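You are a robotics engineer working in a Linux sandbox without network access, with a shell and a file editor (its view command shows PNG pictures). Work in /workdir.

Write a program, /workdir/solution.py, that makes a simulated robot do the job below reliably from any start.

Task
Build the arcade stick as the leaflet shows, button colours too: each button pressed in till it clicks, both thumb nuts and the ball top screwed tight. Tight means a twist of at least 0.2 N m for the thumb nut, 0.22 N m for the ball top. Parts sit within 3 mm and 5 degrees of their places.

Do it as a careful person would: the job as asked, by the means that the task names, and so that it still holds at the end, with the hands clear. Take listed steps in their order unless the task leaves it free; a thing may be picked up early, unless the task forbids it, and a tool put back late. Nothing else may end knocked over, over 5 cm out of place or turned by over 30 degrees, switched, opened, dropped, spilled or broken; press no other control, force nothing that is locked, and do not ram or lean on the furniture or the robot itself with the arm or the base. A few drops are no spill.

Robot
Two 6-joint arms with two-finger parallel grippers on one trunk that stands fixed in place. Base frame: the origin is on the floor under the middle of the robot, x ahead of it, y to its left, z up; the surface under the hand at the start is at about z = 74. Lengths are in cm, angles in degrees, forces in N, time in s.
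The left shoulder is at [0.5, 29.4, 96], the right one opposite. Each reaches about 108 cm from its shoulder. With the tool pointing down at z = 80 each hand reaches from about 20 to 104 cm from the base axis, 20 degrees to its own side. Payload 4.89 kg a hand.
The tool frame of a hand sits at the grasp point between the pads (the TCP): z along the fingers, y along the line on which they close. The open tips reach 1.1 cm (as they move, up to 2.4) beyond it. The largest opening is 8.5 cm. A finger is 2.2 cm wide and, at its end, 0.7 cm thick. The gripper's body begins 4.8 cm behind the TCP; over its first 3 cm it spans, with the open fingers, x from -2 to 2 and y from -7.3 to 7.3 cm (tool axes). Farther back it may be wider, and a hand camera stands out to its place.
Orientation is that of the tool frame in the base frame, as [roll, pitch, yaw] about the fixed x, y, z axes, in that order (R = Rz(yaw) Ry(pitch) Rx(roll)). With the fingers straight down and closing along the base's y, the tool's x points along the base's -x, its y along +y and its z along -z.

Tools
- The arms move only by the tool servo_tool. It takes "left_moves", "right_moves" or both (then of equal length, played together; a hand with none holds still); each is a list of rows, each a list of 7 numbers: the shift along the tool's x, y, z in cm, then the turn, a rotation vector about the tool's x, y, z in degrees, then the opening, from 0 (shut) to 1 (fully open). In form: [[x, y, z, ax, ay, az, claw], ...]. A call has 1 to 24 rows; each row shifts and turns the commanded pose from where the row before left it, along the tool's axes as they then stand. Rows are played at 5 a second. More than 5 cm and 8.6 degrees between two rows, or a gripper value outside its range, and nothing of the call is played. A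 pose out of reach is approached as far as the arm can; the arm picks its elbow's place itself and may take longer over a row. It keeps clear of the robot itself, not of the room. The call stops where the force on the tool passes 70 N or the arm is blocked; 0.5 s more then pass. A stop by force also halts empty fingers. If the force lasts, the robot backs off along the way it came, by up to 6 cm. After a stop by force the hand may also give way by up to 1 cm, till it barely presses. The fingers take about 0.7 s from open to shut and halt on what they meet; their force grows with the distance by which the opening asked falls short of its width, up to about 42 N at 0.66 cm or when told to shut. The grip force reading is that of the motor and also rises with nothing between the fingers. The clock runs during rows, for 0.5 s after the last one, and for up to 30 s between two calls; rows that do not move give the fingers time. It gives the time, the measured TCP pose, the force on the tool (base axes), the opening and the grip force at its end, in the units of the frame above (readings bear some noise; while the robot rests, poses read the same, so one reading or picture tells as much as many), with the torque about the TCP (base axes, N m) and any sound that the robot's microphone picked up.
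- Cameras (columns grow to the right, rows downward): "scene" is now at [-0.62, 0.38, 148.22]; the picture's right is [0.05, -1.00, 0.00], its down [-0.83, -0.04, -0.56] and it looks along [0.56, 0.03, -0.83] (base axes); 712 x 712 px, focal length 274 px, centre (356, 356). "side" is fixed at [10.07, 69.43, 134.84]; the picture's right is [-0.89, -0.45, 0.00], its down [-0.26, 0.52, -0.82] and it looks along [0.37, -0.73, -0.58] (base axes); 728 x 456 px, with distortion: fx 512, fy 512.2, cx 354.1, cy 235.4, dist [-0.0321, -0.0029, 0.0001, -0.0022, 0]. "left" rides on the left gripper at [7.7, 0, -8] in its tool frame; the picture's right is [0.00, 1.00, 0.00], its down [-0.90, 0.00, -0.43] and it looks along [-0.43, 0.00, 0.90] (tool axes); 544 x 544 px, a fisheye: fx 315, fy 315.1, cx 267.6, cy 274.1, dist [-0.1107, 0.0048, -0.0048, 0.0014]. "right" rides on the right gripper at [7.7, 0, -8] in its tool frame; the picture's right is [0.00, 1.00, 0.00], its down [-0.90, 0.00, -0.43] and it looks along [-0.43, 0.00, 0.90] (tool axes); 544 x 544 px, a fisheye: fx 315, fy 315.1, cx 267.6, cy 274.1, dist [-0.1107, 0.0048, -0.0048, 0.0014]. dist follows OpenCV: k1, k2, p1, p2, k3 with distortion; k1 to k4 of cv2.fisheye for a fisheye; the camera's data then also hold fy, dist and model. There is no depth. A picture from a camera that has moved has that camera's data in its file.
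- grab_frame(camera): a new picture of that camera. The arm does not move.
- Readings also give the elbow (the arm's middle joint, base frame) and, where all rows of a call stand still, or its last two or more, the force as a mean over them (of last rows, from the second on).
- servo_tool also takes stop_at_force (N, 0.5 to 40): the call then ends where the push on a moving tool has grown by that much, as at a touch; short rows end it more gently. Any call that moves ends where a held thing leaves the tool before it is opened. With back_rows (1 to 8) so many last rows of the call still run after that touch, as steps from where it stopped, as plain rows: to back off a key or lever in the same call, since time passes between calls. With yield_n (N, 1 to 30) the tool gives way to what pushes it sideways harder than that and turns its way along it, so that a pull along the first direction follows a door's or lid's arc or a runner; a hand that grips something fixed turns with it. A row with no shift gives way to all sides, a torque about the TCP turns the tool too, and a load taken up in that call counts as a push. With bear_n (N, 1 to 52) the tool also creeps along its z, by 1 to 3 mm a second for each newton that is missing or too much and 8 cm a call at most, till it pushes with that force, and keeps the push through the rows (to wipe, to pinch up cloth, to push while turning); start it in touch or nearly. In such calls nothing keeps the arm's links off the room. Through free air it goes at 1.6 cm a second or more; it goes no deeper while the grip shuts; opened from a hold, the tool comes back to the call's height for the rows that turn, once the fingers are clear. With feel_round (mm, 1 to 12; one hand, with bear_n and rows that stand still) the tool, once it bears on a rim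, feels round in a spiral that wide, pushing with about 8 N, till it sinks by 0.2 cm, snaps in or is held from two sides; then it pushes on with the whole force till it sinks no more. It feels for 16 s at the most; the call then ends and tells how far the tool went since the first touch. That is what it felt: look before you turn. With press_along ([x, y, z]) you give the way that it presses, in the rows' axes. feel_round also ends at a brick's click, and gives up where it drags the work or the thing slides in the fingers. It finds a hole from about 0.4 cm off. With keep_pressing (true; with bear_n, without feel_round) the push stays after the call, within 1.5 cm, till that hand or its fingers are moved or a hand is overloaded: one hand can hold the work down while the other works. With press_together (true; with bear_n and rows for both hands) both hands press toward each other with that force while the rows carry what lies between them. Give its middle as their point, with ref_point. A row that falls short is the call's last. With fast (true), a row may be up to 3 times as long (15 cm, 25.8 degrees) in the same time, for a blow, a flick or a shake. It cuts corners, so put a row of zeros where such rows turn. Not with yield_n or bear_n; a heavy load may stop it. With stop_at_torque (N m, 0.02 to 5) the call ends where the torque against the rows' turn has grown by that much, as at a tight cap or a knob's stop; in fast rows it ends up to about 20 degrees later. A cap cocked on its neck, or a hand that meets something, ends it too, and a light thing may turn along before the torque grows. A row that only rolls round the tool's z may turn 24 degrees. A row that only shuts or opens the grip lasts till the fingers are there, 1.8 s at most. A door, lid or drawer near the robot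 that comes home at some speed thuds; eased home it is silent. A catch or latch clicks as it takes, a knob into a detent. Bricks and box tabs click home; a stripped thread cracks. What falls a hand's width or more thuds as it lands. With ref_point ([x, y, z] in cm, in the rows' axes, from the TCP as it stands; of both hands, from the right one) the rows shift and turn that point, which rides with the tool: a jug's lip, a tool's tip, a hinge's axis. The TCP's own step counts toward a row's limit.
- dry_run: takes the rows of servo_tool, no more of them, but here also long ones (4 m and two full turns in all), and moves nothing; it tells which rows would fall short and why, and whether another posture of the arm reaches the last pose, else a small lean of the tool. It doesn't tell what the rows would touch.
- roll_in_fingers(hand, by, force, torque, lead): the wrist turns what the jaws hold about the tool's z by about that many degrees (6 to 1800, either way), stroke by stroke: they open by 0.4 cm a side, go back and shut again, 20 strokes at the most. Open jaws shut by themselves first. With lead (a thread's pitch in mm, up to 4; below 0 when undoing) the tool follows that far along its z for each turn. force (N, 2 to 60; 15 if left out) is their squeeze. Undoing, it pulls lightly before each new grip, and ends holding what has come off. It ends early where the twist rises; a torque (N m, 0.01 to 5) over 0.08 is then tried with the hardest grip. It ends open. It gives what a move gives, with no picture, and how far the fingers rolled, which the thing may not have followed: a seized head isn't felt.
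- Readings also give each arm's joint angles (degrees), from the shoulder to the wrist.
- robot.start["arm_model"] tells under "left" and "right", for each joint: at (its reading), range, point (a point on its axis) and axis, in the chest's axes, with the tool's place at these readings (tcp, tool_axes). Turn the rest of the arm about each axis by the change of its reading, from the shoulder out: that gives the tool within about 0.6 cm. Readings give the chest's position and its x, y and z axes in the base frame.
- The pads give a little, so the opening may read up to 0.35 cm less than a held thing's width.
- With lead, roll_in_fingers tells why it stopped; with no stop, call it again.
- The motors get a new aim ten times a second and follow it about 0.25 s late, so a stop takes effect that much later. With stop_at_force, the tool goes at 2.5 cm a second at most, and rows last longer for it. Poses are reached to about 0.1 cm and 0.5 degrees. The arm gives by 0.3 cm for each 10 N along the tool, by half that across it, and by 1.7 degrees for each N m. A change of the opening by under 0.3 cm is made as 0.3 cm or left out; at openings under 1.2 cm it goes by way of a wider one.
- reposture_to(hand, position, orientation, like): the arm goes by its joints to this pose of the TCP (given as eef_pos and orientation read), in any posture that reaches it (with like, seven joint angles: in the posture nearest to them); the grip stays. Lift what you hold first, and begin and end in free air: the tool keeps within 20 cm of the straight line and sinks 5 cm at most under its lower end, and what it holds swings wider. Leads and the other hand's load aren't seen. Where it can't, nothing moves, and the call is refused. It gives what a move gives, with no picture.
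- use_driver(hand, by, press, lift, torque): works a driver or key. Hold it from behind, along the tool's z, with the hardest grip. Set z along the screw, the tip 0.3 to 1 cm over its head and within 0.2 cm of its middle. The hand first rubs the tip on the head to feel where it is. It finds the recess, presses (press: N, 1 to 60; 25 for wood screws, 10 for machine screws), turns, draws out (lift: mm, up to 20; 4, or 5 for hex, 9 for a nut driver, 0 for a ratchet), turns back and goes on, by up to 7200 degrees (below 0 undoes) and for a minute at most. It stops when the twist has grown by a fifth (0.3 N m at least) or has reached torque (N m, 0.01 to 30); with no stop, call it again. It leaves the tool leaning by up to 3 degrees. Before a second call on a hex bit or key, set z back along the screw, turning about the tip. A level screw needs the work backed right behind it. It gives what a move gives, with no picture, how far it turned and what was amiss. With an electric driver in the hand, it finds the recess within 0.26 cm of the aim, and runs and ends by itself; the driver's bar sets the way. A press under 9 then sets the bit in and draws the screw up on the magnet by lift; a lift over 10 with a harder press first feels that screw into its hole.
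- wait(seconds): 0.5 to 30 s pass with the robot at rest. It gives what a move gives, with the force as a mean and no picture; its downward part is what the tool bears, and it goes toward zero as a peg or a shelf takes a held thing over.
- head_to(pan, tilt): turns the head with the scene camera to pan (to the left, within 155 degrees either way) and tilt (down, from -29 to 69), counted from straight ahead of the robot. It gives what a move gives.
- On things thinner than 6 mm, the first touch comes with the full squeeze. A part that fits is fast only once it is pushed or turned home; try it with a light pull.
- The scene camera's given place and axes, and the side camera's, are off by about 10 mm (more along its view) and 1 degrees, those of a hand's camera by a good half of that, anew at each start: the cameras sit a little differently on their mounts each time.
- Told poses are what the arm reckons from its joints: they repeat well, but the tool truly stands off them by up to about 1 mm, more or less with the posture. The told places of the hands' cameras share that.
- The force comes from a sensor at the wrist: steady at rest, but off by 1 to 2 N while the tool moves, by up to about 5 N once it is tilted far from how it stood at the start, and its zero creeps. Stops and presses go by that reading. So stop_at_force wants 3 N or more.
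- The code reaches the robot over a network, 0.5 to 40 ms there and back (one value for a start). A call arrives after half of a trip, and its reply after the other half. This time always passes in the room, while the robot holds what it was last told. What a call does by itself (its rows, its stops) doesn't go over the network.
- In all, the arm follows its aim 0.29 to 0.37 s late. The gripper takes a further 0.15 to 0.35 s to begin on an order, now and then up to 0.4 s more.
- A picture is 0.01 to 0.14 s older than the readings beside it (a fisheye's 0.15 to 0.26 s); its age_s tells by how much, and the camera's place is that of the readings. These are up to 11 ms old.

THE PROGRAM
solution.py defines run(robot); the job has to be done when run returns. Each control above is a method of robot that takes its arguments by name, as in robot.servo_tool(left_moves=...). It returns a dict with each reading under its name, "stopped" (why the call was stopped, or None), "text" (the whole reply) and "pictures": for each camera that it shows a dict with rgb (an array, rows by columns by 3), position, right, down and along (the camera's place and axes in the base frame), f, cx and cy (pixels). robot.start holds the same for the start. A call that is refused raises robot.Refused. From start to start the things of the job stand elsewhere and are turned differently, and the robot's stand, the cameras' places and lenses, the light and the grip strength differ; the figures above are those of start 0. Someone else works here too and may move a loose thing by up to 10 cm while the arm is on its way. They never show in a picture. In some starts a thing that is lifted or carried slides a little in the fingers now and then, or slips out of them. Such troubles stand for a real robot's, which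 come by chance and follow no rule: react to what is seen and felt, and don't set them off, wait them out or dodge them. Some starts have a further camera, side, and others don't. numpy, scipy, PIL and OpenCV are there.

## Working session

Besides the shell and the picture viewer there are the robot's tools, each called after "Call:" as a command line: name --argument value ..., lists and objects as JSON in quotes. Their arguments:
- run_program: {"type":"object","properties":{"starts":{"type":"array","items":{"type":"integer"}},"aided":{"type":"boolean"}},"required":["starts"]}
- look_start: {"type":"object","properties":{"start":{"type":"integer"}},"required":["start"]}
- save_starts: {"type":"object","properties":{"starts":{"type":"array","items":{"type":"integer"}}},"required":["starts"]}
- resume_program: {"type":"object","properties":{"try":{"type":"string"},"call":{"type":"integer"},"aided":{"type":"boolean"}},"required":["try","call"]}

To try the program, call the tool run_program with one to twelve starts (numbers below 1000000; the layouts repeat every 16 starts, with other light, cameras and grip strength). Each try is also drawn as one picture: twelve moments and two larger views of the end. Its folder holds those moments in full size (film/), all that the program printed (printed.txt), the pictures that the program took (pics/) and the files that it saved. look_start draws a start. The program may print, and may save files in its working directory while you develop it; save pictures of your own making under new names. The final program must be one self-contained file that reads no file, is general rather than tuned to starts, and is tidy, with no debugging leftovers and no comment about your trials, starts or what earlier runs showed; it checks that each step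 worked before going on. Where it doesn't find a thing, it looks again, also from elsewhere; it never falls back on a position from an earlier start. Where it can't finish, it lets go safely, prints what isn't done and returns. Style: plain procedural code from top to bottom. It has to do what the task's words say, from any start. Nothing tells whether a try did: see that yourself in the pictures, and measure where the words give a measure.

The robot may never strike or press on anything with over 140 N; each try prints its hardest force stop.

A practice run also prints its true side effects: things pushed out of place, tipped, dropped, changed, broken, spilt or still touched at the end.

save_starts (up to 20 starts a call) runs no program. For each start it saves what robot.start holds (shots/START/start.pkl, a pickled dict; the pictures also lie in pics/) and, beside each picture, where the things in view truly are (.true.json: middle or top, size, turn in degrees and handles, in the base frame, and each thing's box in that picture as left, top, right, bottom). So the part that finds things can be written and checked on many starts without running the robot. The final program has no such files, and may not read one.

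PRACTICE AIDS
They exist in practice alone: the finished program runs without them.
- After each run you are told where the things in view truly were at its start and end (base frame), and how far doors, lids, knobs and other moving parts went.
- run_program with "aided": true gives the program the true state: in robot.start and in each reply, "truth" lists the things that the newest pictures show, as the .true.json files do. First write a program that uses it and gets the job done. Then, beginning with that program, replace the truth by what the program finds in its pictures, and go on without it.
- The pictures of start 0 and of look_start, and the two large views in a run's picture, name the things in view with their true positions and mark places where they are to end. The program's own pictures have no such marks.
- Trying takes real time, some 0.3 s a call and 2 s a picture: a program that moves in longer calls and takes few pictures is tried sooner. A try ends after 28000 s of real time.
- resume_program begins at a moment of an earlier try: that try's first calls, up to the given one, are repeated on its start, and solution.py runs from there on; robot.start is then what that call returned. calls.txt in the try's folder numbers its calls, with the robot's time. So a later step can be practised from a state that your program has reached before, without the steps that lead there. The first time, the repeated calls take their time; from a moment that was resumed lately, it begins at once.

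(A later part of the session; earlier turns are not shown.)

Call:
run_program --starts '[108,109,110,111,112,113,114,115,116,117,118,119]' --aided true

```text
start 108: the program ran to its end; ended at 1507 s after 1043 calls; force stops 0; side effects: none; picture: runs/018_start108/film.png
truly, at the start (base frame, cm): encoder board middle [40.0, 8.5, 75.2], turned -90.0 degrees; lever unit middle [37.0, 18.3, 78.6], turned -69.0 degrees; top panel middle [51.5, 35.5, 76.6], turned 0.0 degrees; shaft sleeve middle [32.8, 9.4, 75.6], turned 115.0 degrees; dust washer middle [44.2, -21.5, 75.7], turned -90.0 degrees; thumb nut middle [33.0, -7.5, 75.0], turned 164.0 degrees; thumb nut middle [38.8, 1.5, 75.3], turned 175.0 degrees; ball top middle [34.8, -13.1, 76.3], turned -109.0 degrees; blue arcade button middle [56.6, -15.0, 76.0], turned -90.0 degrees; blue arcade button middle [31.2, -20.0, 75.6], turned -96.0 degrees; red arcade button middle [64.3, -6.0, 76.0], turned 156.0 degrees; red arcade button middle [50.4, -15.0, 76.0], turned -90.0 degrees; yellow arcade button middle [72.3, -21.0, 75.4], turned -122.0 degrees; yellow arcade button middle [49.8, -6.6, 76.0], turned -99.0 degrees; green arcade button middle [56.6, -21.5, 76.0], turned -90.0 degrees; green arcade button middle [65.7, -13.0, 76.0], turned 60.0 degrees
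truly, at the end (base frame, cm): encoder board middle [56.0, 6.0, 76.4], turned -90.0 degrees; lever unit middle [55.4, 17.5, 79.3], turned 0.0 degrees; top panel middle [56.0, 10.0, 79.5], turned -90.0 degrees; shaft sleeve middle [32.8, 9.4, 75.6], turned 115.0 degrees; dust washer middle [44.2, -21.5, 75.7], turned -90.0 degrees; thumb nut middle [49.7, 20.8, 80.4], turned 177.0 degrees; thumb nut middle [62.2, -0.8, 80.4], turned 136.0 degrees; ball top middle [34.8, -13.1, 76.3], turned -109.0 degrees; blue arcade button middle [52.1, 11.8, 79.1], turned -99.0 degrees; blue arcade button middle [56.0, 11.8, 79.1], turned -43.0 degrees; red arcade button middle [57.3, 8.0, 79.1], turned 79.0 degrees; red arcade button middle [53.4, 8.0, 79.1], turned -111.0 degrees; yellow arcade button middle [100.9, -25.3, 75.6], turned -79.0 degrees; yellow arcade button middle [57.3, 4.2, 79.1], turned -171.0 degrees; green arcade button middle [56.5, 0.4, 79.1], turned -99.0 degrees; green arcade button middle [65.7, -13.0, 76.0], turned 60.0 degrees
[#42] DROP lever unit 9 16 [52.8 17.6 86.1]
[#43] lever unit: the lever unit slipped out of the fingers
[#56] lever unit: a finger met something beside the lever unit
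[#174] DROP thumb nut 8 15 [45.6 13.5 85.1]
[#175] thumb nut: the thumb nut slipped out of the fingers
[#186] thumb nut: the fingers did not shut on the thumb nut
[#423] DROP button 9 16 [54.8  0.5 85.7]
[#424] yellow button: the button slipped out of the fingers
[#443] DROP button 6 18 [ 67.8 -13.6  86.3]
[#444] yellow button: the button slipped out of the fingers
[#636] yellow button: no yellow button was found
[#739] yellow button: no yellow button was found
[#842] yellow button: no yellow button was found
[#945] yellow button: no yellow button was found
[#1043] yellow button: no yellow button was found
[#1043] Not done: yellow button, green button, check the buttons, shaft sleeve, dust washer, ball top, clear the way
[#1043] cpu 139 s, real 1917 s

start 109: the program ran to its end; ended at 1750 s after 866 calls; force stops 0; side effects: none; picture: runs/018_start109/film.png
truly, at the start (base frame, cm): encoder board middle [30.0, 8.5, 75.2], turned -90.0 degrees; lever unit middle [32.9, 17.5, 78.6], turned -173.0 degrees; top panel middle [41.5, 35.5, 76.6], turned 0.0 degrees; shaft sleeve middle [42.5, -4.4, 76.2], turned -175.0 degrees; dust washer middle [34.2, -21.5, 75.7], turned -90.0 degrees; thumb nut middle [35.0, 1.1, 75.3], turned -110.0 degrees; thumb nut middle [39.3, -9.6, 75.3], turned -81.0 degrees; ball top middle [23.7, 6.9, 76.3], turned -14.0 degrees; blue arcade button middle [49.5, -15.4, 76.0], turned -60.0 degrees; blue arcade button middle [26.1, -24.8, 76.0], turned -131.0 degrees; red arcade button middle [52.8, -8.5, 76.0], turned -90.0 degrees; red arcade button middle [25.0, -8.1, 76.0], turned -8.0 degrees; yellow arcade button middle [52.4, -29.4, 76.0], turned 147.0 degrees; yellow arcade button middle [34.4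, -5.1, 76.0], turned 176.0 degrees; green arcade button middle [46.6, -21.5, 76.0], turned -90.0 degrees; green arcade button middle [57.7, -16.6, 75.7], turned 1.0 degrees
truly, at the end (base frame, cm): encoder board middle [46.0, 6.0, 76.4], turned -90.0 degrees; lever unit middle [45.4, 17.5, 79.3], turned -89.0 degrees; top panel middle [45.9, 10.0, 79.5], turned -90.0 degrees; shaft sleeve middle [45.4, 17.5, 80.8], turned 95.0 degrees; dust washer middle [45.5, 17.5, 79.8], turned -103.0 degrees; thumb nut middle [52.2, -0.8, 80.4], turned -137.0 degrees; thumb nut middle [39.6, 20.8, 80.4], turned -141.0 degrees; ball top middle [45.4, 17.5, 84.0], turned -87.0 degrees; blue arcade button middle [42.0, 11.8, 79.1], turned -80.0 degrees; blue arcade button middle [45.9, 11.8, 79.1], turned 62.0 degrees; red arcade button middle [47.3, 8.0, 79.1], turned -100.0 degrees; red arcade button middle [43.4, 8.0, 79.1], turned -82.0 degrees; yellow arcade button middle [43.4, 4.2, 79.1], turned 148.0 degrees; yellow arcade button middle [47.3, 4.2, 79.1], turned 134.0 degrees; green arcade button middle [42.6, 0.4, 79.1], turned -99.0 degrees; green arcade button middle [46.5, 0.4, 79.1], turned 171.0 degrees
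[#45] DROP lever unit 8 14 [45.2 17.3 86.1]
[#46] lever unit: the lever unit slipped out of the fingers
[#405] DROP button 12 18 [45.   6.3 85.8]
[#406] red button: the button slipped out of the fingers
[#429] DROP button 10 14 [47.3  7.9 86.3]
[#430] red button: the button slipped out of the fingers
[#760] DROP ball top 14 16 [45.4 17.5 87.8]
[#761] ball top: the ball top slipped out of the fingers
[#866] The arcade stick is built.
[#866] cpu 116 s, real 2101 s

start 110: the program ran to its end; ended at 900 s after 377 calls; force stops 0; side effects: none; picture: runs/018_start110/film.png
truly, at the start (base frame, cm): encoder board middle [35.0, 8.5, 75.2], turned -90.0 degrees; lever unit middle [35.0, 19.5, 78.6], turned -90.0 degrees; top panel middle [46.5, 35.5, 76.6], turned 0.0 degrees; shaft sleeve middle [30.2, -14.8, 76.2], turned 129.0 degrees; dust washer middle [39.2, -21.5, 75.7], turned -90.0 degrees; thumb nut middle [39.5, 8.7, 75.3], turned -7.0 degrees; thumb nut middle [28.0, 7.8, 75.1], turned 56.0 degrees; ball top middle [29.5, -1.5, 76.3], turned 68.0 degrees; blue arcade button middle [51.6, -15.0, 76.0], turned -90.0 degrees; blue arcade button middle [30.2, -24.5, 76.0], turned 125.0 degrees; red arcade button middle [57.6, -6.0, 76.0], turned 2.0 degrees; red arcade button middle [57.5, -14.1, 76.0], turned 12.0 degrees; yellow arcade button middle [56.2, -29.3, 76.0], turned -26.0 degrees; yellow arcade button middle [39.4, -2.7, 76.0], turned -34.0 degrees; green arcade button middle [51.6, -21.5, 76.0], turned -90.0 degrees; green arcade button middle [38.2, -8.7, 76.0], turned 85.0 degrees
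truly, at the end (base frame, cm): encoder board middle [50.9, 6.0, 76.4], turned -90.0 degrees; lever unit middle [50.4, 17.5, 79.3], turned -90.0 degrees; top panel middle [50.9, 10.0, 79.5], turned -90.0 degrees; shaft sleeve middle [30.2, -14.8, 76.2], turned 129.0 degrees; dust washer middle [39.2, -21.5, 75.7], turned -90.0 degrees; thumb nut middle [44.6, 20.8, 80.4], turned -35.0 degrees; thumb nut middle [57.2, -0.8, 80.4], turned 64.0 degrees; ball top middle [29.5, -1.5, 76.3], turned 68.0 degrees; blue arcade button middle [51.6, -15.0, 76.0], turned -90.0 degrees; blue arcade button middle [30.2, -24.5, 76.0], turned 125.0 degrees; red arcade button middle [57.6, -6.0, 76.0], turned 2.0 degrees; red arcade button middle [57.5, -14.1, 76.0], turned 12.0 degrees; yellow arcade button middle [56.2, -29.3, 76.0], turned -26.0 degrees; yellow arcade button middle [39.4, -2.7, 76.0], turned -34.0 degrees; green arcade button middle [51.6, -21.5, 76.0], turned -90.0 degrees; green arcade button middle [38.2, -8.7, 76.0], turned 85.0 degrees
[#87] DROP encoder board 8 20 [41.3 10.4 83.6]
[#88] encoder board: the encoder board slipped out of the fingers
[#202] DROP thumb nut 4 12 [40.6 11.2 85.2]
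[#203] thumb nut: the thumb nut slipped out of the fingers
[#220] thumb nut: the fingers did not shut on the thumb nut
[#305] DROP small button 15 18 [56.5 12.8 85.2]
[#306] white button: the small button slipped out of the fingers
[#327] white button: the small button sits askew in the fingers
[#357] white button: the button did not click in
[#365] white button: a finger met something beside the small button
[#375] white button: a finger met something beside the small button
[#377] Not done: white button, black button, white button, blue button, red button, yellow button, green button, blue button, red button, yellow button, green button, check the buttons, shaft sleeve, dust washer, ball top, clear the way
[#377] cpu 80 s, real 1231 s

start 111: the program ran to its end; ended at 949 s after 400 calls; force stops 0; side effects: none; picture: runs/018_start111/film.png
truly, at the start (base frame, cm): encoder board middle [35.5, 5.7, 75.2], turned 109.0 degrees; lever unit middle [35.0, 20.8, 78.6], turned -35.0 degrees; top panel middle [51.5, 35.5, 76.6], turned 0.0 degrees; shaft sleeve middle [45.8, -11.0, 76.2], turned 8.0 degrees; dust washer middle [44.2, -21.5, 75.7], turned -90.0 degrees; thumb nut middle [39.3, -16.8, 75.3], turned 131.0 degrees; thumb nut middle [45.4, 6.8, 75.3], turned -178.0 degrees; ball top middle [44.8, -6.7, 76.3], turned -101.0 degrees; blue arcade button middle [56.6, -15.0, 76.0], turned -90.0 degrees; blue arcade button middle [37.0, -24.7, 76.0], turned 152.0 degrees; red arcade button middle [64.8, -6.7, 76.0], turned 38.0 degrees; red arcade button middle [50.4, -15.0, 76.0], turned -90.0 degrees; yellow arcade button middle [64.1, -28.7, 76.0], turned -98.0 degrees; yellow arcade button middle [50.4, -8.5, 76.0], turned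 -90.0 degrees; green arcade button middle [56.6, -21.5, 76.0], turned -90.0 degrees; green arcade button middle [62.8, -15.0, 76.0], turned -90.0 degrees
truly, at the end (base frame, cm): encoder board middle [56.0, 6.0, 76.4], turned -90.0 degrees; lever unit middle [55.5, 17.5, 79.3], turned 0.0 degrees; top panel middle [56.0, 9.9, 79.5], turned -90.0 degrees; shaft sleeve middle [45.8, -11.0, 76.2], turned 8.0 degrees; dust washer middle [44.2, -21.5, 75.7], turned -90.0 degrees; thumb nut middle [62.3, -0.8, 80.4], turned 15.0 degrees; thumb nut middle [49.7, 20.8, 80.4], turned 151.0 degrees; ball top middle [44.8, -6.7, 76.3], turned -101.0 degrees; blue arcade button middle [56.6, -15.0, 76.0], turned -90.0 degrees; blue arcade button middle [56.0, 11.7, 79.1], turned 140.0 degrees; red arcade button middle [57.2, 7.9, 80.2], turned 24.0 degrees; red arcade button middle [56.5, 5.0, 81.1], turned -108.0 degrees; yellow arcade button middle [64.1, -28.7, 76.0], turned -98.0 degrees; yellow arcade button middle [50.4, -8.5, 76.0], turned -90.0 degrees; green arcade button middle [56.6, -21.5, 76.0], turned -90.0 degrees; green arcade button middle [62.8, -15.0, 76.0], turned -90.0 degrees
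[#71] DROP encoder board 12 29 [44.8  5.9 83.6]
[#72] encoder board: the encoder board slipped out of the fingers
[#193] DROP thumb nut 5 17 [ 43.9 -13.6  85.2]
[#194] thumb nut: the thumb nut slipped out of the fingers
[#348] DROP button 10 16 [56.5  5.  85.8]
[#349] red button: the button slipped out of the fingers
[#367] DROP button 9 14 [57.4  7.6 86.3]
[#368] red button: the button slipped out of the fingers
[#378] red button: a finger met something beside the button
[#388] red button: a finger met something beside the button
[#398] red button: a finger met something beside the button
[#400] Not done: red button, yellow button, green button, blue button, red button, yellow button, green button, check the buttons, shaft sleeve, dust washer, ball top, clear the way
[#400] cpu 83 s, real 1297 s

start 112: the program ran to its end; ended at 892 s after 354 calls; force stops 0; side effects: none; picture: runs/018_start112/film.png
truly, at the start (base frame, cm): encoder board middle [40.0, 3.5, 75.2], turned -90.0 degrees; lever unit middle [34.6, 13.3, 78.6], turned -5.0 degrees; top panel middle [51.5, 30.5, 76.6], turned 0.0 degrees; shaft sleeve middle [44.1, -3.2, 76.2], turned 37.0 degrees; dust washer middle [44.2, -26.5, 75.7], turned -90.0 degrees; thumb nut middle [43.8, -20.5, 75.3], turned -55.0 degrees; thumb nut middle [36.4, -7.7, 75.3], turned -123.0 degrees; ball top middle [35.3, -17.8, 76.3], turned -64.0 degrees; blue arcade button middle [56.6, -20.0, 76.0], turned -90.0 degrees; blue arcade button middle [47.3, -31.7, 76.0], turned 79.0 degrees; red arcade button middle [62.8, -13.5, 76.0], turned -90.0 degrees; red arcade button middle [50.4, -20.0, 76.0], turned -90.0 degrees; yellow arcade button middle [72.2, -23.4, 75.4], turned -12.0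 degrees; yellow arcade button middle [48.1, -12.9, 76.0], turned -173.0 degrees; green arcade button middle [56.6, -26.5, 76.0], turned -90.0 degrees; green arcade button middle [62.8, -20.0, 76.0], turned -90.0 degrees
truly, at the end (base frame, cm): encoder board middle [56.0, 1.0, 76.4], turned -90.0 degrees; lever unit middle [55.4, 12.5, 79.3], turned 0.0 degrees; top panel middle [55.9, 5.0, 79.5], turned -90.0 degrees; shaft sleeve middle [44.1, -3.2, 76.2], turned 37.0 degrees; dust washer middle [44.2, -26.5, 75.7], turned -90.0 degrees; thumb nut middle [62.2, -5.8, 80.4], turned -117.0 degrees; thumb nut middle [49.7, 15.8, 80.4], turned 167.0 degrees; ball top middle [35.3, -17.8, 76.3], turned -64.0 degrees; blue arcade button middle [56.6, -20.0, 76.0], turned -90.0 degrees; blue arcade button middle [47.3, -31.7, 76.0], turned 79.0 degrees; red arcade button middle [62.8, -13.5, 76.0], turned -90.0 degrees; red arcade button middle [50.4, -20.0, 76.0], turned -90.0 degrees; yellow arcade button middle [72.2, -23.4, 75.4], turned -12.0 degrees; yellow arcade button middle [48.1, -12.9, 76.0], turned -173.0 degrees; green arcade button middle [56.6, -26.5, 76.0], turned -90.0 degrees; green arcade button middle [62.8, -20.0, 76.0], turned -90.0 degrees
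[#68] DROP encoder board 4 15 [42.6  4.7 83.6]
[#69] encoder board: the encoder board slipped out of the fingers
[#182] thumb nut: the fingers did not shut on the thumb nut
[#227] DROP thumb nut 11 15 [62.1 -5.9 85.2]
[#228] thumb nut: the thumb nut slipped out of the fingers
[#303] DROP small button 11 15 [61.6  4.5 86.3]
[#304] black button: the small button slipped out of the fingers
[#316] black button: the fingers did not shut on the small button
[#328] black button: the fingers did not shut on the small button
[#340] black button: the fingers did not shut on the small button
[#352] black button: the fingers did not shut on the small button
[#354] Not done: black button, white button, blue button, red button, yellow button, green button, blue button, red button, yellow button, green button, check the buttons, shaft sleeve, dust washer, ball top, clear the way
[#354] cpu 55 s, real 1230 s

start 113: the program ran to its end; ended at 1343 s after 1030 calls; force stops 0; side effects: none; picture: runs/018_start113/film.png
truly, at the start (base frame, cm): encoder board middle [35.0, -1.5, 75.2], turned -90.0 degrees; lever unit middle [37.8, 8.1, 78.6], turned -157.0 degrees; top panel middle [46.5, 25.5, 76.6], turned 0.0 degrees; shaft sleeve middle [39.4, -2.4, 76.2], turned 143.0 degrees; dust washer middle [39.2, -31.5, 75.7], turned -90.0 degrees; thumb nut middle [40.5, -5.9, 75.3], turned 93.0 degrees; thumb nut middle [29.0, -17.1, 75.3], turned 99.0 degrees; ball top middle [38.0, -14.5, 76.3], turned 12.0 degrees; blue arcade button middle [51.6, -25.0, 76.0], turned -90.0 degrees; blue arcade button middle [33.3, -30.0, 76.0], turned -145.0 degrees; red arcade button middle [60.6, -16.9, 76.0], turned -117.0 degrees; red arcade button middle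 [52.5, -18.6, 76.0], turned -100.0 degrees; yellow arcade button middle [59.1, -38.5, 76.0], turned 44.0 degrees; yellow arcade button middle [43.8, -20.6, 76.0], turned -163.0 degrees; green arcade button middle [51.6, -31.5, 76.0], turned -90.0 degrees; green arcade button middle [57.8, -25.0, 76.0], turned -90.0 degrees
truly, at the end (base frame, cm): encoder board middle [51.0, -3.9, 76.4], turned -90.0 degrees; lever unit middle [50.4, 7.5, 79.3], turned -90.0 degrees; top panel middle [51.0, 0.0, 79.5], turned -90.0 degrees; shaft sleeve middle [39.4, -2.4, 76.2], turned 143.0 degrees; dust washer middle [39.2, -31.5, 75.7], turned -90.0 degrees; thumb nut middle [44.6, 10.8, 80.4], turned 82.0 degrees; thumb nut middle [46.2, -13.7, 75.8], turned 30.0 degrees; ball top middle [38.0, -14.5, 76.3], turned 12.0 degrees; blue arcade button middle [51.6, -25.0, 76.0], turned -90.0 degrees; blue arcade button middle [33.3, -30.0, 76.0], turned -145.0 degrees; red arcade button middle [60.6, -16.9, 76.0], turned -117.0 degrees; red arcade button middle [52.5, -18.6, 76.0], turned -100.0 degrees; yellow arcade button middle [59.1, -38.5, 76.0], turned 44.0 degrees; yellow arcade button middle [43.8, -20.6, 76.0], turned -163.0 degrees; green arcade button middle [51.6, -31.5, 76.0], turned -90.0 degrees; green arcade button middle [57.8, -25.0, 76.0], turned -90.0 degrees
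[#42] DROP lever unit 8 14 [50.3  7.6 86.1]
[#43] lever unit: the lever unit slipped out of the fingers
[#187] DROP thumb nut 9 17 [ 46.1 -13.4  85.3]
[#188] thumb nut: the thumb nut slipped out of the fingers
[#399] thumb nut: no yellow thumb nut was found
[#611] thumb nut: no yellow thumb nut was found
[#823] thumb nut: no yellow thumb nut was found
[#1030] thumb nut: no yellow thumb nut was found
[#1030] Not done: thumb nut, white button, black button, white button, blue button, red button, yellow button, green button, blue button, red button, yellow button, green button, check the buttons, shaft sleeve, dust washer, ball top, clear the way
[#1030] cpu 257 s, real 1901 s

start 114: the program ran to its end; ended at 199 s after 143 calls; force stops 0; side effects: none; picture: runs/018_start114/film.png
truly, at the start (base frame, cm): encoder board middle [43.5, 9.0, 75.2], turned -110.0 degrees; lever unit middle [43.3, 21.3, 78.6], turned 75.0 degrees; top panel middle [51.5, 35.5, 76.6], turned 0.0 degrees; shaft sleeve middle [31.9, -12.0, 74.6], turned -86.0 degrees; dust washer middle [44.2, -21.5, 75.7], turned -90.0 degrees; thumb nut middle [32.9, -6.3, 75.0], turned 36.0 degrees; thumb nut middle [37.0, -1.0, 75.3], turned -90.0 degrees; ball top middle [34.4, -20.1, 76.3], turned -110.0 degrees; blue arcade button middle [45.4, -15.0, 76.0], turned 88.0 degrees; blue arcade button middle [41.9, -31.2, 75.7], turned 172.0 degrees; red arcade button middle [60.9, -11.7, 76.0], turned 163.0 degrees; red arcade button middle [34.7, 6.2, 76.0], turned -167.0 degrees; yellow arcade button middle [68.8, -28.0, 75.6], turned -125.0 degrees; yellow arcade button middle [48.6, -6.8, 76.0], turned -95.0 degrees; green arcade button middle [56.6, -18.8, 76.0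], turned -15.0 degrees; green arcade button middle [54.0, -12.8, 76.0], turned -117.0 degrees
truly, at the end (base frame, cm): encoder board middle [56.0, 6.1, 76.4], turned -90.0 degrees; lever unit middle [55.5, 17.6, 79.3], turned 90.0 degrees; top panel middle [56.0, 14.9, 80.3], turned -74.0 degrees; shaft sleeve middle [31.9, -12.0, 74.6], turned -86.0 degrees; dust washer middle [44.2, -21.5, 75.7], turned -90.0 degrees; thumb nut middle [32.9, -6.3, 75.0], turned 35.0 degrees; thumb nut middle [37.0, -1.0, 75.3], turned -90.0 degrees; ball top middle [34.4, -20.1, 76.3], turned -110.0 degrees; blue arcade button middle [45.4, -15.0, 76.0], turned 88.0 degrees; blue arcade button middle [41.9, -31.2, 75.7], turned 172.0 degrees; red arcade button middle [60.9, -11.7, 76.0], turned 163.0 degrees; red arcade button middle [34.7, 6.2, 76.0], turned -167.0 degrees; yellow arcade button middle [68.8, -28.0, 75.6], turned -125.0 degrees; yellow arcade button middle [48.6, -6.8, 76.0], turned -95.0 degrees; green arcade button middle [56.6, -18.8, 76.0], turned -15.0 degrees; green arcade button middle [54.0, -12.8, 76.0], turned -117.0 degrees
[#106] DROP top panel 13 20 [56.1 12.6 87.1]
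[#107] top panel: the top panel slipped out of the fingers
[#114] top panel: a finger met something beside the top panel
[#123] top panel: a finger met something beside the top panel
[#132] top panel: a finger met something beside the top panel
[#141] top panel: a finger met something beside the top panel
[#143] Not done: top panel, clear the way, find the small parts, thumb nut, thumb nut, white button, black button, white button, blue button, red button, yellow button, green button, blue button, red button, yellow button, green button, check the buttons, shaft sleeve, dust washer, ball top, clear the way
[#143] cpu 15 s, real 276 s

start 115: the program ran to its end; ended at 272 s after 202 calls; force stops 0; side effects: none; picture: runs/018_start115/film.png
truly, at the start (base frame, cm): encoder board middle [30.0, 3.5, 75.2], turned -90.0 degrees; lever unit middle [25.9, 14.8, 78.6], turned -172.0 degrees; top panel middle [41.5, 30.5, 76.6], turned 0.0 degrees; shaft sleeve middle [23.7, 1.8, 76.2], turned 135.0 degrees; dust washer middle [34.2, -26.5, 75.7], turned -90.0 degrees; thumb nut middle [29.7, -7.7, 75.3], turned -89.0 degrees; thumb nut middle [34.9, 1.9, 75.3], turned 10.0 degrees; ball top middle [24.6, -13.4, 76.3], turned -144.0 degrees; blue arcade button middle [40.1, -20.1, 76.0], turned -9.0 degrees; blue arcade button middle [28.3, -29.6, 76.0], turned 6.0 degrees; red arcade button middle [52.8, -13.5, 76.0], turned -90.0 degrees; red arcade button middle [24.5, -4.2, 76.0], turned -89.0 degrees; yellow arcade button middle [60.0, -26.7, 75.4], turned 12.0 degrees; yellow arcade button middle [40.4, -13.5, 76.0], turned -90.0 degrees; green arcade button middle [46.9, -23.0, 76.0], turned -130.0 degrees; green arcade button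 middle [52.8, -20.0, 76.0], turned -90.0 degrees
truly, at the end (base frame, cm): encoder board middle [46.0, 1.0, 76.4], turned -90.0 degrees; lever unit middle [45.5, 12.5, 79.3], turned -180.0 degrees; top panel middle [46.0, 5.0, 79.5], turned -90.0 degrees; shaft sleeve middle [23.7, 1.8, 76.2], turned 135.0 degrees; dust washer middle [34.2, -26.5, 75.7], turned -90.0 degrees; thumb nut middle [36.3, 10.0, 75.3], turned -63.0 degrees; thumb nut middle [34.9, 1.9, 75.3], turned 10.0 degrees; ball top middle [24.6, -13.4, 76.3], turned -144.0 degrees; blue arcade button middle [40.1, -20.1, 76.0], turned -9.0 degrees; blue arcade button middle [28.3, -29.6, 76.0], turned 6.0 degrees; red arcade button middle [52.8, -13.5, 76.0], turned -90.0 degrees; red arcade button middle [24.5, -4.2, 76.0], turned -89.0 degrees; yellow arcade button middle [60.0, -26.7, 75.4], turned 12.0 degrees; yellow arcade button middle [40.4, -13.5, 76.0], turned -90.0 degrees; green arcade button middle [46.9, -23.0, 76.0], turned -130.0 degrees; green arcade button middle [52.8, -20.0, 76.0], turned -90.0 degrees
[#86] DROP top panel 11 20 [45.5 12.3 87.1]
[#87] top panel: the top panel slipped out of the fingers
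[#155] DROP thumb nut 10 16 [37.4 10.6 85.3]
[#156] thumb nut: the thumb nut slipped out of the fingers
[#167] thumb nut: the fingers did not shut on the thumb nut
[#178] thumb nut: the fingers did not shut on the thumb nut
[#189] thumb nut: the fingers did not shut on the thumb nut
[#200] thumb nut: the fingers did not shut on the thumb nut
[#202] Not done: thumb nut, thumb nut, white button, black button, white button, blue button, red button, yellow button, green button, blue button, red button, yellow button, green button, check the buttons, shaft sleeve, dust washer, ball top, clear the way
[#202] cpu 25 s, real 376 s

start 116: the program ran to its end; ended at 1391 s after 721 calls; force stops 0; side effects: none; picture: runs/018_start116/film.png
truly, at the start (base frame, cm): encoder board middle [40.0, 3.5, 75.2], turned -90.0 degrees; lever unit middle [43.5, 11.8, 78.6], turned -9.0 degrees; top panel middle [51.5, 30.5, 76.6], turned 0.0 degrees; shaft sleeve middle [35.7, -0.8, 76.2], turned -177.0 degrees; dust washer middle [44.2, -26.5, 75.7], turned -90.0 degrees; thumb nut middle [45.1, -0.3, 75.3], turned -160.0 degrees; thumb nut middle [32.9, -5.5, 75.0], turned -67.0 degrees; ball top middle [34.0, -21.3, 76.3], turned -63.0 degrees; blue arcade button middle [56.6, -20.0, 76.0], turned -90.0 degrees; blue arcade button middle [50.4, -26.5, 76.0], turned -90.0 degrees; red arcade button middle [64.8, -12.0, 76.0], turned 148.0 degrees; red arcade button middle [50.4, -20.0, 76.0], turned -90.0 degrees; yellow arcade button middle [63.7, -32.2, 76.0], turned -14.0 degrees; yellow arcade button middle [50.4, -13.5, 76.0], turned -90.0 degrees; green arcade button middle [56.6, -26.5, 76.0], turned -90.0 degrees; green arcade button middle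 [34.7, -15.4, 76.0], turned 162.0 degrees
truly, at the end (base frame, cm): encoder board middle [56.0, 1.1, 76.4], turned -90.0 degrees; lever unit middle [55.5, 12.5, 79.3], turned 90.0 degrees; top panel middle [56.0, 5.0, 79.5], turned -91.0 degrees; shaft sleeve middle [55.5, 12.5, 80.8], turned 142.0 degrees; dust washer middle [43.2, -23.5, 74.7], turned -114.0 degrees; thumb nut middle [49.7, 15.8, 80.4], turned 170.0 degrees; thumb nut middle [62.3, -5.8, 80.4], turned -29.0 degrees; ball top middle [34.0, -21.3, 76.3], turned -63.0 degrees; blue arcade button middle [52.1, 6.8, 79.1], turned -102.0 degrees; blue arcade button middle [56.0, 6.8, 79.1], turned -90.0 degrees; red arcade button middle [57.4, 3.0, 79.1], turned 168.0 degrees; red arcade button middle [53.5, 3.0, 79.1], turned -99.0 degrees; yellow arcade button middle [57.3, -0.8, 79.1], turned -63.0 degrees; yellow arcade button middle [53.4, -0.8, 79.1], turned -136.0 degrees; green arcade button middle [56.5, -4.6, 79.1], turned -92.0 degrees; green arcade button middle [52.6, -4.6, 79.1], turned 140.0 degrees
[#42] DROP lever unit 10 14 [55.5 12.5 83.7]
[#43] lever unit: the lever unit slipped out of the fingers
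[#215] DROP thumb nut 6 16 [46.5  1.4 85.3]
[#216] thumb nut: the thumb nut slipped out of the fingers
[#304] DROP small button 14 16 [61.8  0.8 85.2]
[#305] white button: the small button slipped out of the fingers
[#649] DROP washer 4 22 [ 44.3 -26.5  87.2]
[#650] dust washer: the washer slipped out of the fingers
[#669] dust washer: the fingers did not shut on the washer
[#685] dust washer: the fingers did not shut on the washer
[#702] dust washer: the fingers did not shut on the washer
[#719] dust washer: the fingers did not shut on the washer
[#721] Not done: dust washer, ball top, clear the way
[#721] cpu 103 s, real 1758 s

start 117: the program ran to its end; ended at 743 s after 317 calls; force stops 0; side effects: none; picture: runs/018_start117/film.png
truly, at the start (base frame, cm): encoder board middle [48.0, 7.0, 75.2], turned -93.0 degrees; lever unit middle [50.0, 19.5, 78.6], turned -90.0 degrees; top panel middle [61.5, 35.5, 76.6], turned 0.0 degrees; shaft sleeve middle [54.7, 10.4, 76.2], turned 63.0 degrees; dust washer middle [54.2, -21.5, 75.7], turned -90.0 degrees; thumb nut middle [49.1, -1.0, 75.3], turned 57.0 degrees; thumb nut middle [42.6, 4.5, 74.8], turned -88.0 degrees; ball top middle [44.7, -14.8, 76.3], turned 122.0 degrees; blue arcade button middle [66.6, -15.0, 76.0], turned -90.0 degrees; blue arcade button middle [47.7, -25.5, 76.0], turned 140.0 degrees; red arcade button middle [70.1, -5.9, 76.0], turned -178.0 degrees; red arcade button middle [52.1, -14.6, 76.0], turned 103.0 degrees; yellow arcade button middle [82.2, -22.5, 75.4], turned 136.0 degrees; yellow arcade button middle [60.4, -8.5, 76.0], turned -90.0 degrees; green arcade button middle [66.6, -21.5, 76.0], turned -90.0 degrees; green arcade button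 middle [76.1, -12.0, 76.0], turned 103.0 degrees
truly, at the end (base frame, cm): encoder board middle [65.9, 6.0, 76.4], turned -90.0 degrees; lever unit middle [65.5, 17.5, 79.3], turned 0.0 degrees; top panel middle [66.0, 10.0, 79.5], turned -91.0 degrees; shaft sleeve middle [54.7, 10.4, 76.2], turned 63.0 degrees; dust washer middle [54.2, -21.5, 75.7], turned -90.0 degrees; thumb nut middle [72.2, -0.8, 80.4], turned -6.0 degrees; thumb nut middle [59.7, 20.8, 80.4], turned -153.0 degrees; ball top middle [44.7, -14.8, 76.3], turned 122.0 degrees; blue arcade button middle [66.6, -15.0, 76.0], turned -90.0 degrees; blue arcade button middle [47.7, -25.5, 76.0], turned 140.0 degrees; red arcade button middle [70.1, -5.9, 76.0], turned -178.0 degrees; red arcade button middle [52.1, -14.6, 76.0], turned 103.0 degrees; yellow arcade button middle [82.2, -22.5, 75.4], turned 136.0 degrees; yellow arcade button middle [60.4, -8.5, 76.0], turned -90.0 degrees; green arcade button middle [66.6, -21.5, 76.0], turned -90.0 degrees; green arcade button middle [76.1, -12.0, 76.0], turned 103.0 degrees
[#48] DROP lever unit 8 15 [62.9 17.8 86.1]
[#49] lever unit: the lever unit slipped out of the fingers
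[#245] black button: the fingers did not shut on the small button
[#263] DROP small button 9 16 [66.8  7.  85.7]
[#264] black button: the small button slipped out of the fingers
[#291] black button: the fingers did not shut on the small button
[#303] black button: the fingers did not shut on the small button
[#315] black button: the fingers did not shut on the small button
[#317] Not done: black button, white button, blue button, red button, yellow button, green button, blue button, red button, yellow button, green button, check the buttons, shaft sleeve, dust washer, ball top, clear the way
[#317] cpu 43 s, real 1107 s

start 118: the program ran to its end; ended at 230 s after 172 calls; force stops 0; side effects: none; picture: runs/018_start118/film.png
truly, at the start (base frame, cm): encoder board middle [40.0, 8.5, 75.2], turned -90.0 degrees; lever unit middle [41.8, 16.9, 78.6], turned 79.0 degrees; top panel middle [51.5, 35.5, 76.6], turned 0.0 degrees; shaft sleeve middle [44.1, 5.1, 76.2], turned 72.0 degrees; dust washer middle [44.2, -21.5, 75.7], turned -90.0 degrees; thumb nut middle [33.8, 3.5, 75.3], turned -33.0 degrees; thumb nut middle [35.3, -5.0, 75.3], turned -118.0 degrees; ball top middle [37.3, -12.9, 76.3], turned -171.0 degrees; blue arcade button middle [56.6, -15.0, 76.0], turned -90.0 degrees; blue arcade button middle [43.1, -28.6, 76.0], turned -67.0 degrees; red arcade button middle [64.5, -9.7, 76.0], turned -173.0 degrees; red arcade button middle [50.4, -15.0, 76.0], turned -90.0 degrees; yellow arcade button middle [65.9, -22.4, 76.0], turned 86.0 degrees; yellow arcade button middle [50.4, -8.5, 76.0], turned -90.0 degrees; green arcade button middle [56.6, -21.5, 76.0], turned -90.0 degrees; green arcade button middle [62.8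, -15.0, 76.0], turned -90.0 degrees
truly, at the end (base frame, cm): encoder board middle [49.5, 7.1, 77.1], turned -91.0 degrees; lever unit middle [55.5, 17.5, 79.3], turned -180.0 degrees; top panel middle [51.5, 35.5, 76.6], turned 0.0 degrees; shaft sleeve middle [44.1, 5.1, 76.2], turned 72.0 degrees; dust washer middle [44.2, -21.5, 75.7], turned -90.0 degrees; thumb nut middle [33.8, 3.5, 75.3], turned -33.0 degrees; thumb nut middle [35.3, -5.0, 75.3], turned -118.0 degrees; ball top middle [37.3, -12.9, 76.3], turned -171.0 degrees; blue arcade button middle [56.6, -15.0, 76.0], turned -90.0 degrees; blue arcade button middle [43.1, -28.6, 76.0], turned -67.0 degrees; red arcade button middle [64.5, -9.7, 76.0], turned -173.0 degrees; red arcade button middle [50.4, -15.0, 76.0], turned -90.0 degrees; yellow arcade button middle [65.9, -22.4, 76.0], turned 86.0 degrees; yellow arcade button middle [50.4, -8.5, 76.0], turned -90.0 degrees; green arcade button middle [56.6, -21.5, 76.0], turned -90.0 degrees; green arcade button middle [62.8, -15.0, 76.0], turned -90.0 degrees
[#66] encoder board: the encoder board slipped out of the fingers
[#94] encoder board: the encoder board was not found
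[#120] encoder board: the encoder board was not found
[#146] encoder board: the encoder board was not found
[#172] encoder board: the encoder board was not found
[#172] Not done: encoder board, top panel, clear the way, find the small parts, thumb nut, thumb nut, white button, black button, white button, blue button, red button, yellow button, green button, blue button, red button, yellow button, green button, check the buttons, shaft sleeve, dust washer, ball top, clear the way
[#172] cpu 79 s, real 359 s

start 119: the program ran to its end; ended at 1426 s after 741 calls; force stops 1, the hardest at 70 N; side effects: none; picture: runs/018_start119/film.png
truly, at the start (base frame, cm): encoder board middle [32.1, 9.7, 75.2], turned 56.0 degrees; lever unit middle [31.0, 21.5, 78.6], turned 99.0 degrees; top panel middle [41.5, 35.5, 76.6], turned 0.0 degrees; shaft sleeve middle [23.8, -10.4, 76.2], turned -66.0 degrees; dust washer middle [34.2, -21.5, 75.7], turned -90.0 degrees; thumb nut middle [33.4, -3.6, 75.3], turned 71.0 degrees; thumb nut middle [25.5, -4.5, 75.3], turned 42.0 degrees; ball top middle [28.0, -15.0, 76.6], turned -90.0 degrees; blue arcade button middle [46.6, -15.0, 76.0], turned -90.0 degrees; blue arcade button middle [25.4, -20.7, 76.0], turned -118.0 degrees; red arcade button middle [53.8, -5.6, 76.0], turned 5.0 degrees; red arcade button middle [40.4, -15.0, 76.0], turned -90.0 degrees; yellow arcade button middle [61.5, -21.5, 75.4], turned 149.0 degrees; yellow arcade button middle [40.9, -6.5, 76.0], turned -154.0 degrees; green arcade button middle [46.6, -21.5, 76.0], turned -90.0 degrees; green arcade button middle [52.8, -15.0, 76.0], turned -90.0 degrees
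truly, at the end (base frame, cm): encoder board middle [45.8, 6.0, 76.4], turned -91.0 degrees; lever unit middle [45.5, 17.4, 79.3], turned 89.0 degrees; top panel middle [45.9, 10.0, 79.5], turned -91.0 degrees; shaft sleeve middle [45.5, 17.5, 80.8], turned -111.0 degrees; dust washer middle [36.7, -12.3, 74.7], turned -103.0 degrees; thumb nut middle [52.1, -0.9, 80.4], turned -9.0 degrees; thumb nut middle [39.7, 20.8, 80.4], turned -29.0 degrees; ball top middle [28.0, -15.0, 76.6], turned -90.0 degrees; blue arcade button middle [42.1, 11.8, 79.1], turned -112.0 degrees; blue arcade button middle [46.0, 11.8, 79.1], turned -153.0 degrees; red arcade button middle [43.4, 8.0, 79.1], turned -83.0 degrees; red arcade button middle [47.3, 7.9, 79.1], turned -119.0 degrees; yellow arcade button middle [43.3, 4.2, 79.1], turned 134.0 degrees; yellow arcade button middle [47.2, 4.1, 79.1], turned 134.0 degrees; green arcade button middle [42.5, 0.4, 79.1], turned -100.0 degrees; green arcade button middle [46.4, 0.3, 79.1], turned 176.0 degrees
[#68] encoder board: the fingers did not shut on the encoder board
[#85] DROP encoder board 4 27 [30.5 13.7 83.6]
[#86] encoder board: the encoder board slipped out of the fingers
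[#211] DROP thumb nut 12 14 [52.2 -0.8 84.9]
[#212] thumb nut: the thumb nut slipped out of the fingers
[#296] DROP small button 5 17 [36.1 -6.1 86.3]
[#297] white button: the small button slipped out of the fingers
[#401] DROP button 10 14 [46.3  0.3 86.5]
[#402] green button: the button slipped out of the fingers
[#609] DROP sleeve 10 20 [34.7  3.5 89.2]
[#610] shaft sleeve: the sleeve slipped out of the fingers
[#672] DROP washer 6 22 [ 35.8 -15.9  87.2]
[#673] dust washer: the washer slipped out of the fingers
[#688] dust washer: the fingers did not shut on the washer
[#705] dust washer: the fingers did not shut on the washer
[#722] dust washer: the fingers did not shut on the washer
[#739] dust washer: the fingers did not shut on the washer
[#741] Not done: dust washer, ball top, clear the way
[#741] cpu 104 s, real 1864 s
```

```bash
cd /workdir; ls; ls runs | tail -30; wc -l src/*.py; cat mk.sh; cat lg.sh
```

```text
__pycache__
camlib.py
devlib.py
ds.py
ed.py
exp1.py
exp2.py
lg.sh
lib.py
lib0.py
mk.sh
ov.py
pics
py
runs
shots
sol_body.py
solution.py
src
src_bak16
start0
tmp
undef.py
016_start87
016_start89
016_start91
016_start92
016_start93
016_start94
017_start100
017_start101
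017_start102
017_start103
017_start104
017_start105
017_start106
017_start107
017_start96
017_start97
017_start98
017_start99
018_start108
018_start109
018_start110
018_start111
018_start112
018_start113
018_start114
018_start115
018_start116
018_start117
018_start118
018_start119
  121 src/10_base.py
  157 src/20_motion.py
  216 src/30_camera.py
   89 src/35_flat.py
   47 src/40_blobs.py
  130 src/45_round.py
  255 src/50_bench.py
  216 src/60_handle.py
  263 src/70_steps.py
   50 src/90_run.py
   94 src/dev_hooks.py
 1638 total
#!/bin/sh
# usage: mk.sh [extra.py]  -> lib.py (no hooks) and solution.py (with hooks)
cat src/[1-8]*.py > lib.py
if [ -n "$1" ]; then cat lib.py $1 src/dev_hooks.py > solution.py; else cat src/[1-9]*.py src/dev_hooks.py > solution.py; fi
python3 -m py_compile solution.py
#!/bin/sh
# lg.sh RUN START FROM TO [width]: log between two call numbers, compacted
awk -v a=$3 -v b=$4 '/^#/{n=substr($1,2)+0} n>=a&&n<=b' runs/$1_start$2/log.txt | grep -v "${NO:-TRUTH}" | sed -e 's/  */ /g' -e 's/, /,/g' -e "s/{'stop_at_force': \([0-9]*\)}/s\1/" -e 's/stopped in row \([0-9]*\) ([a-z]* hand): TOUCH/TOUCH\1/' -e 's/ Tz -\?0\.0[0-1]\? / /' -e 's/ 0\.[0-9]s$//' -e 's/\[-\?1\(80\.0\|79\.[5-9]\),-\?0\.[0-5],\(-\?[0-9]*\)\.[0-9]\]/y\2/' -e 's/F \[-\?[01]\.[0-9],-\?[01]\.[0-9],-\?[01]\.[0-9]\] //' -e 's/^\(#[0-9]*\) \([0-9]*\)\/[0-9]* /\1 \2 /' | cut -c1-${5:-260}
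```

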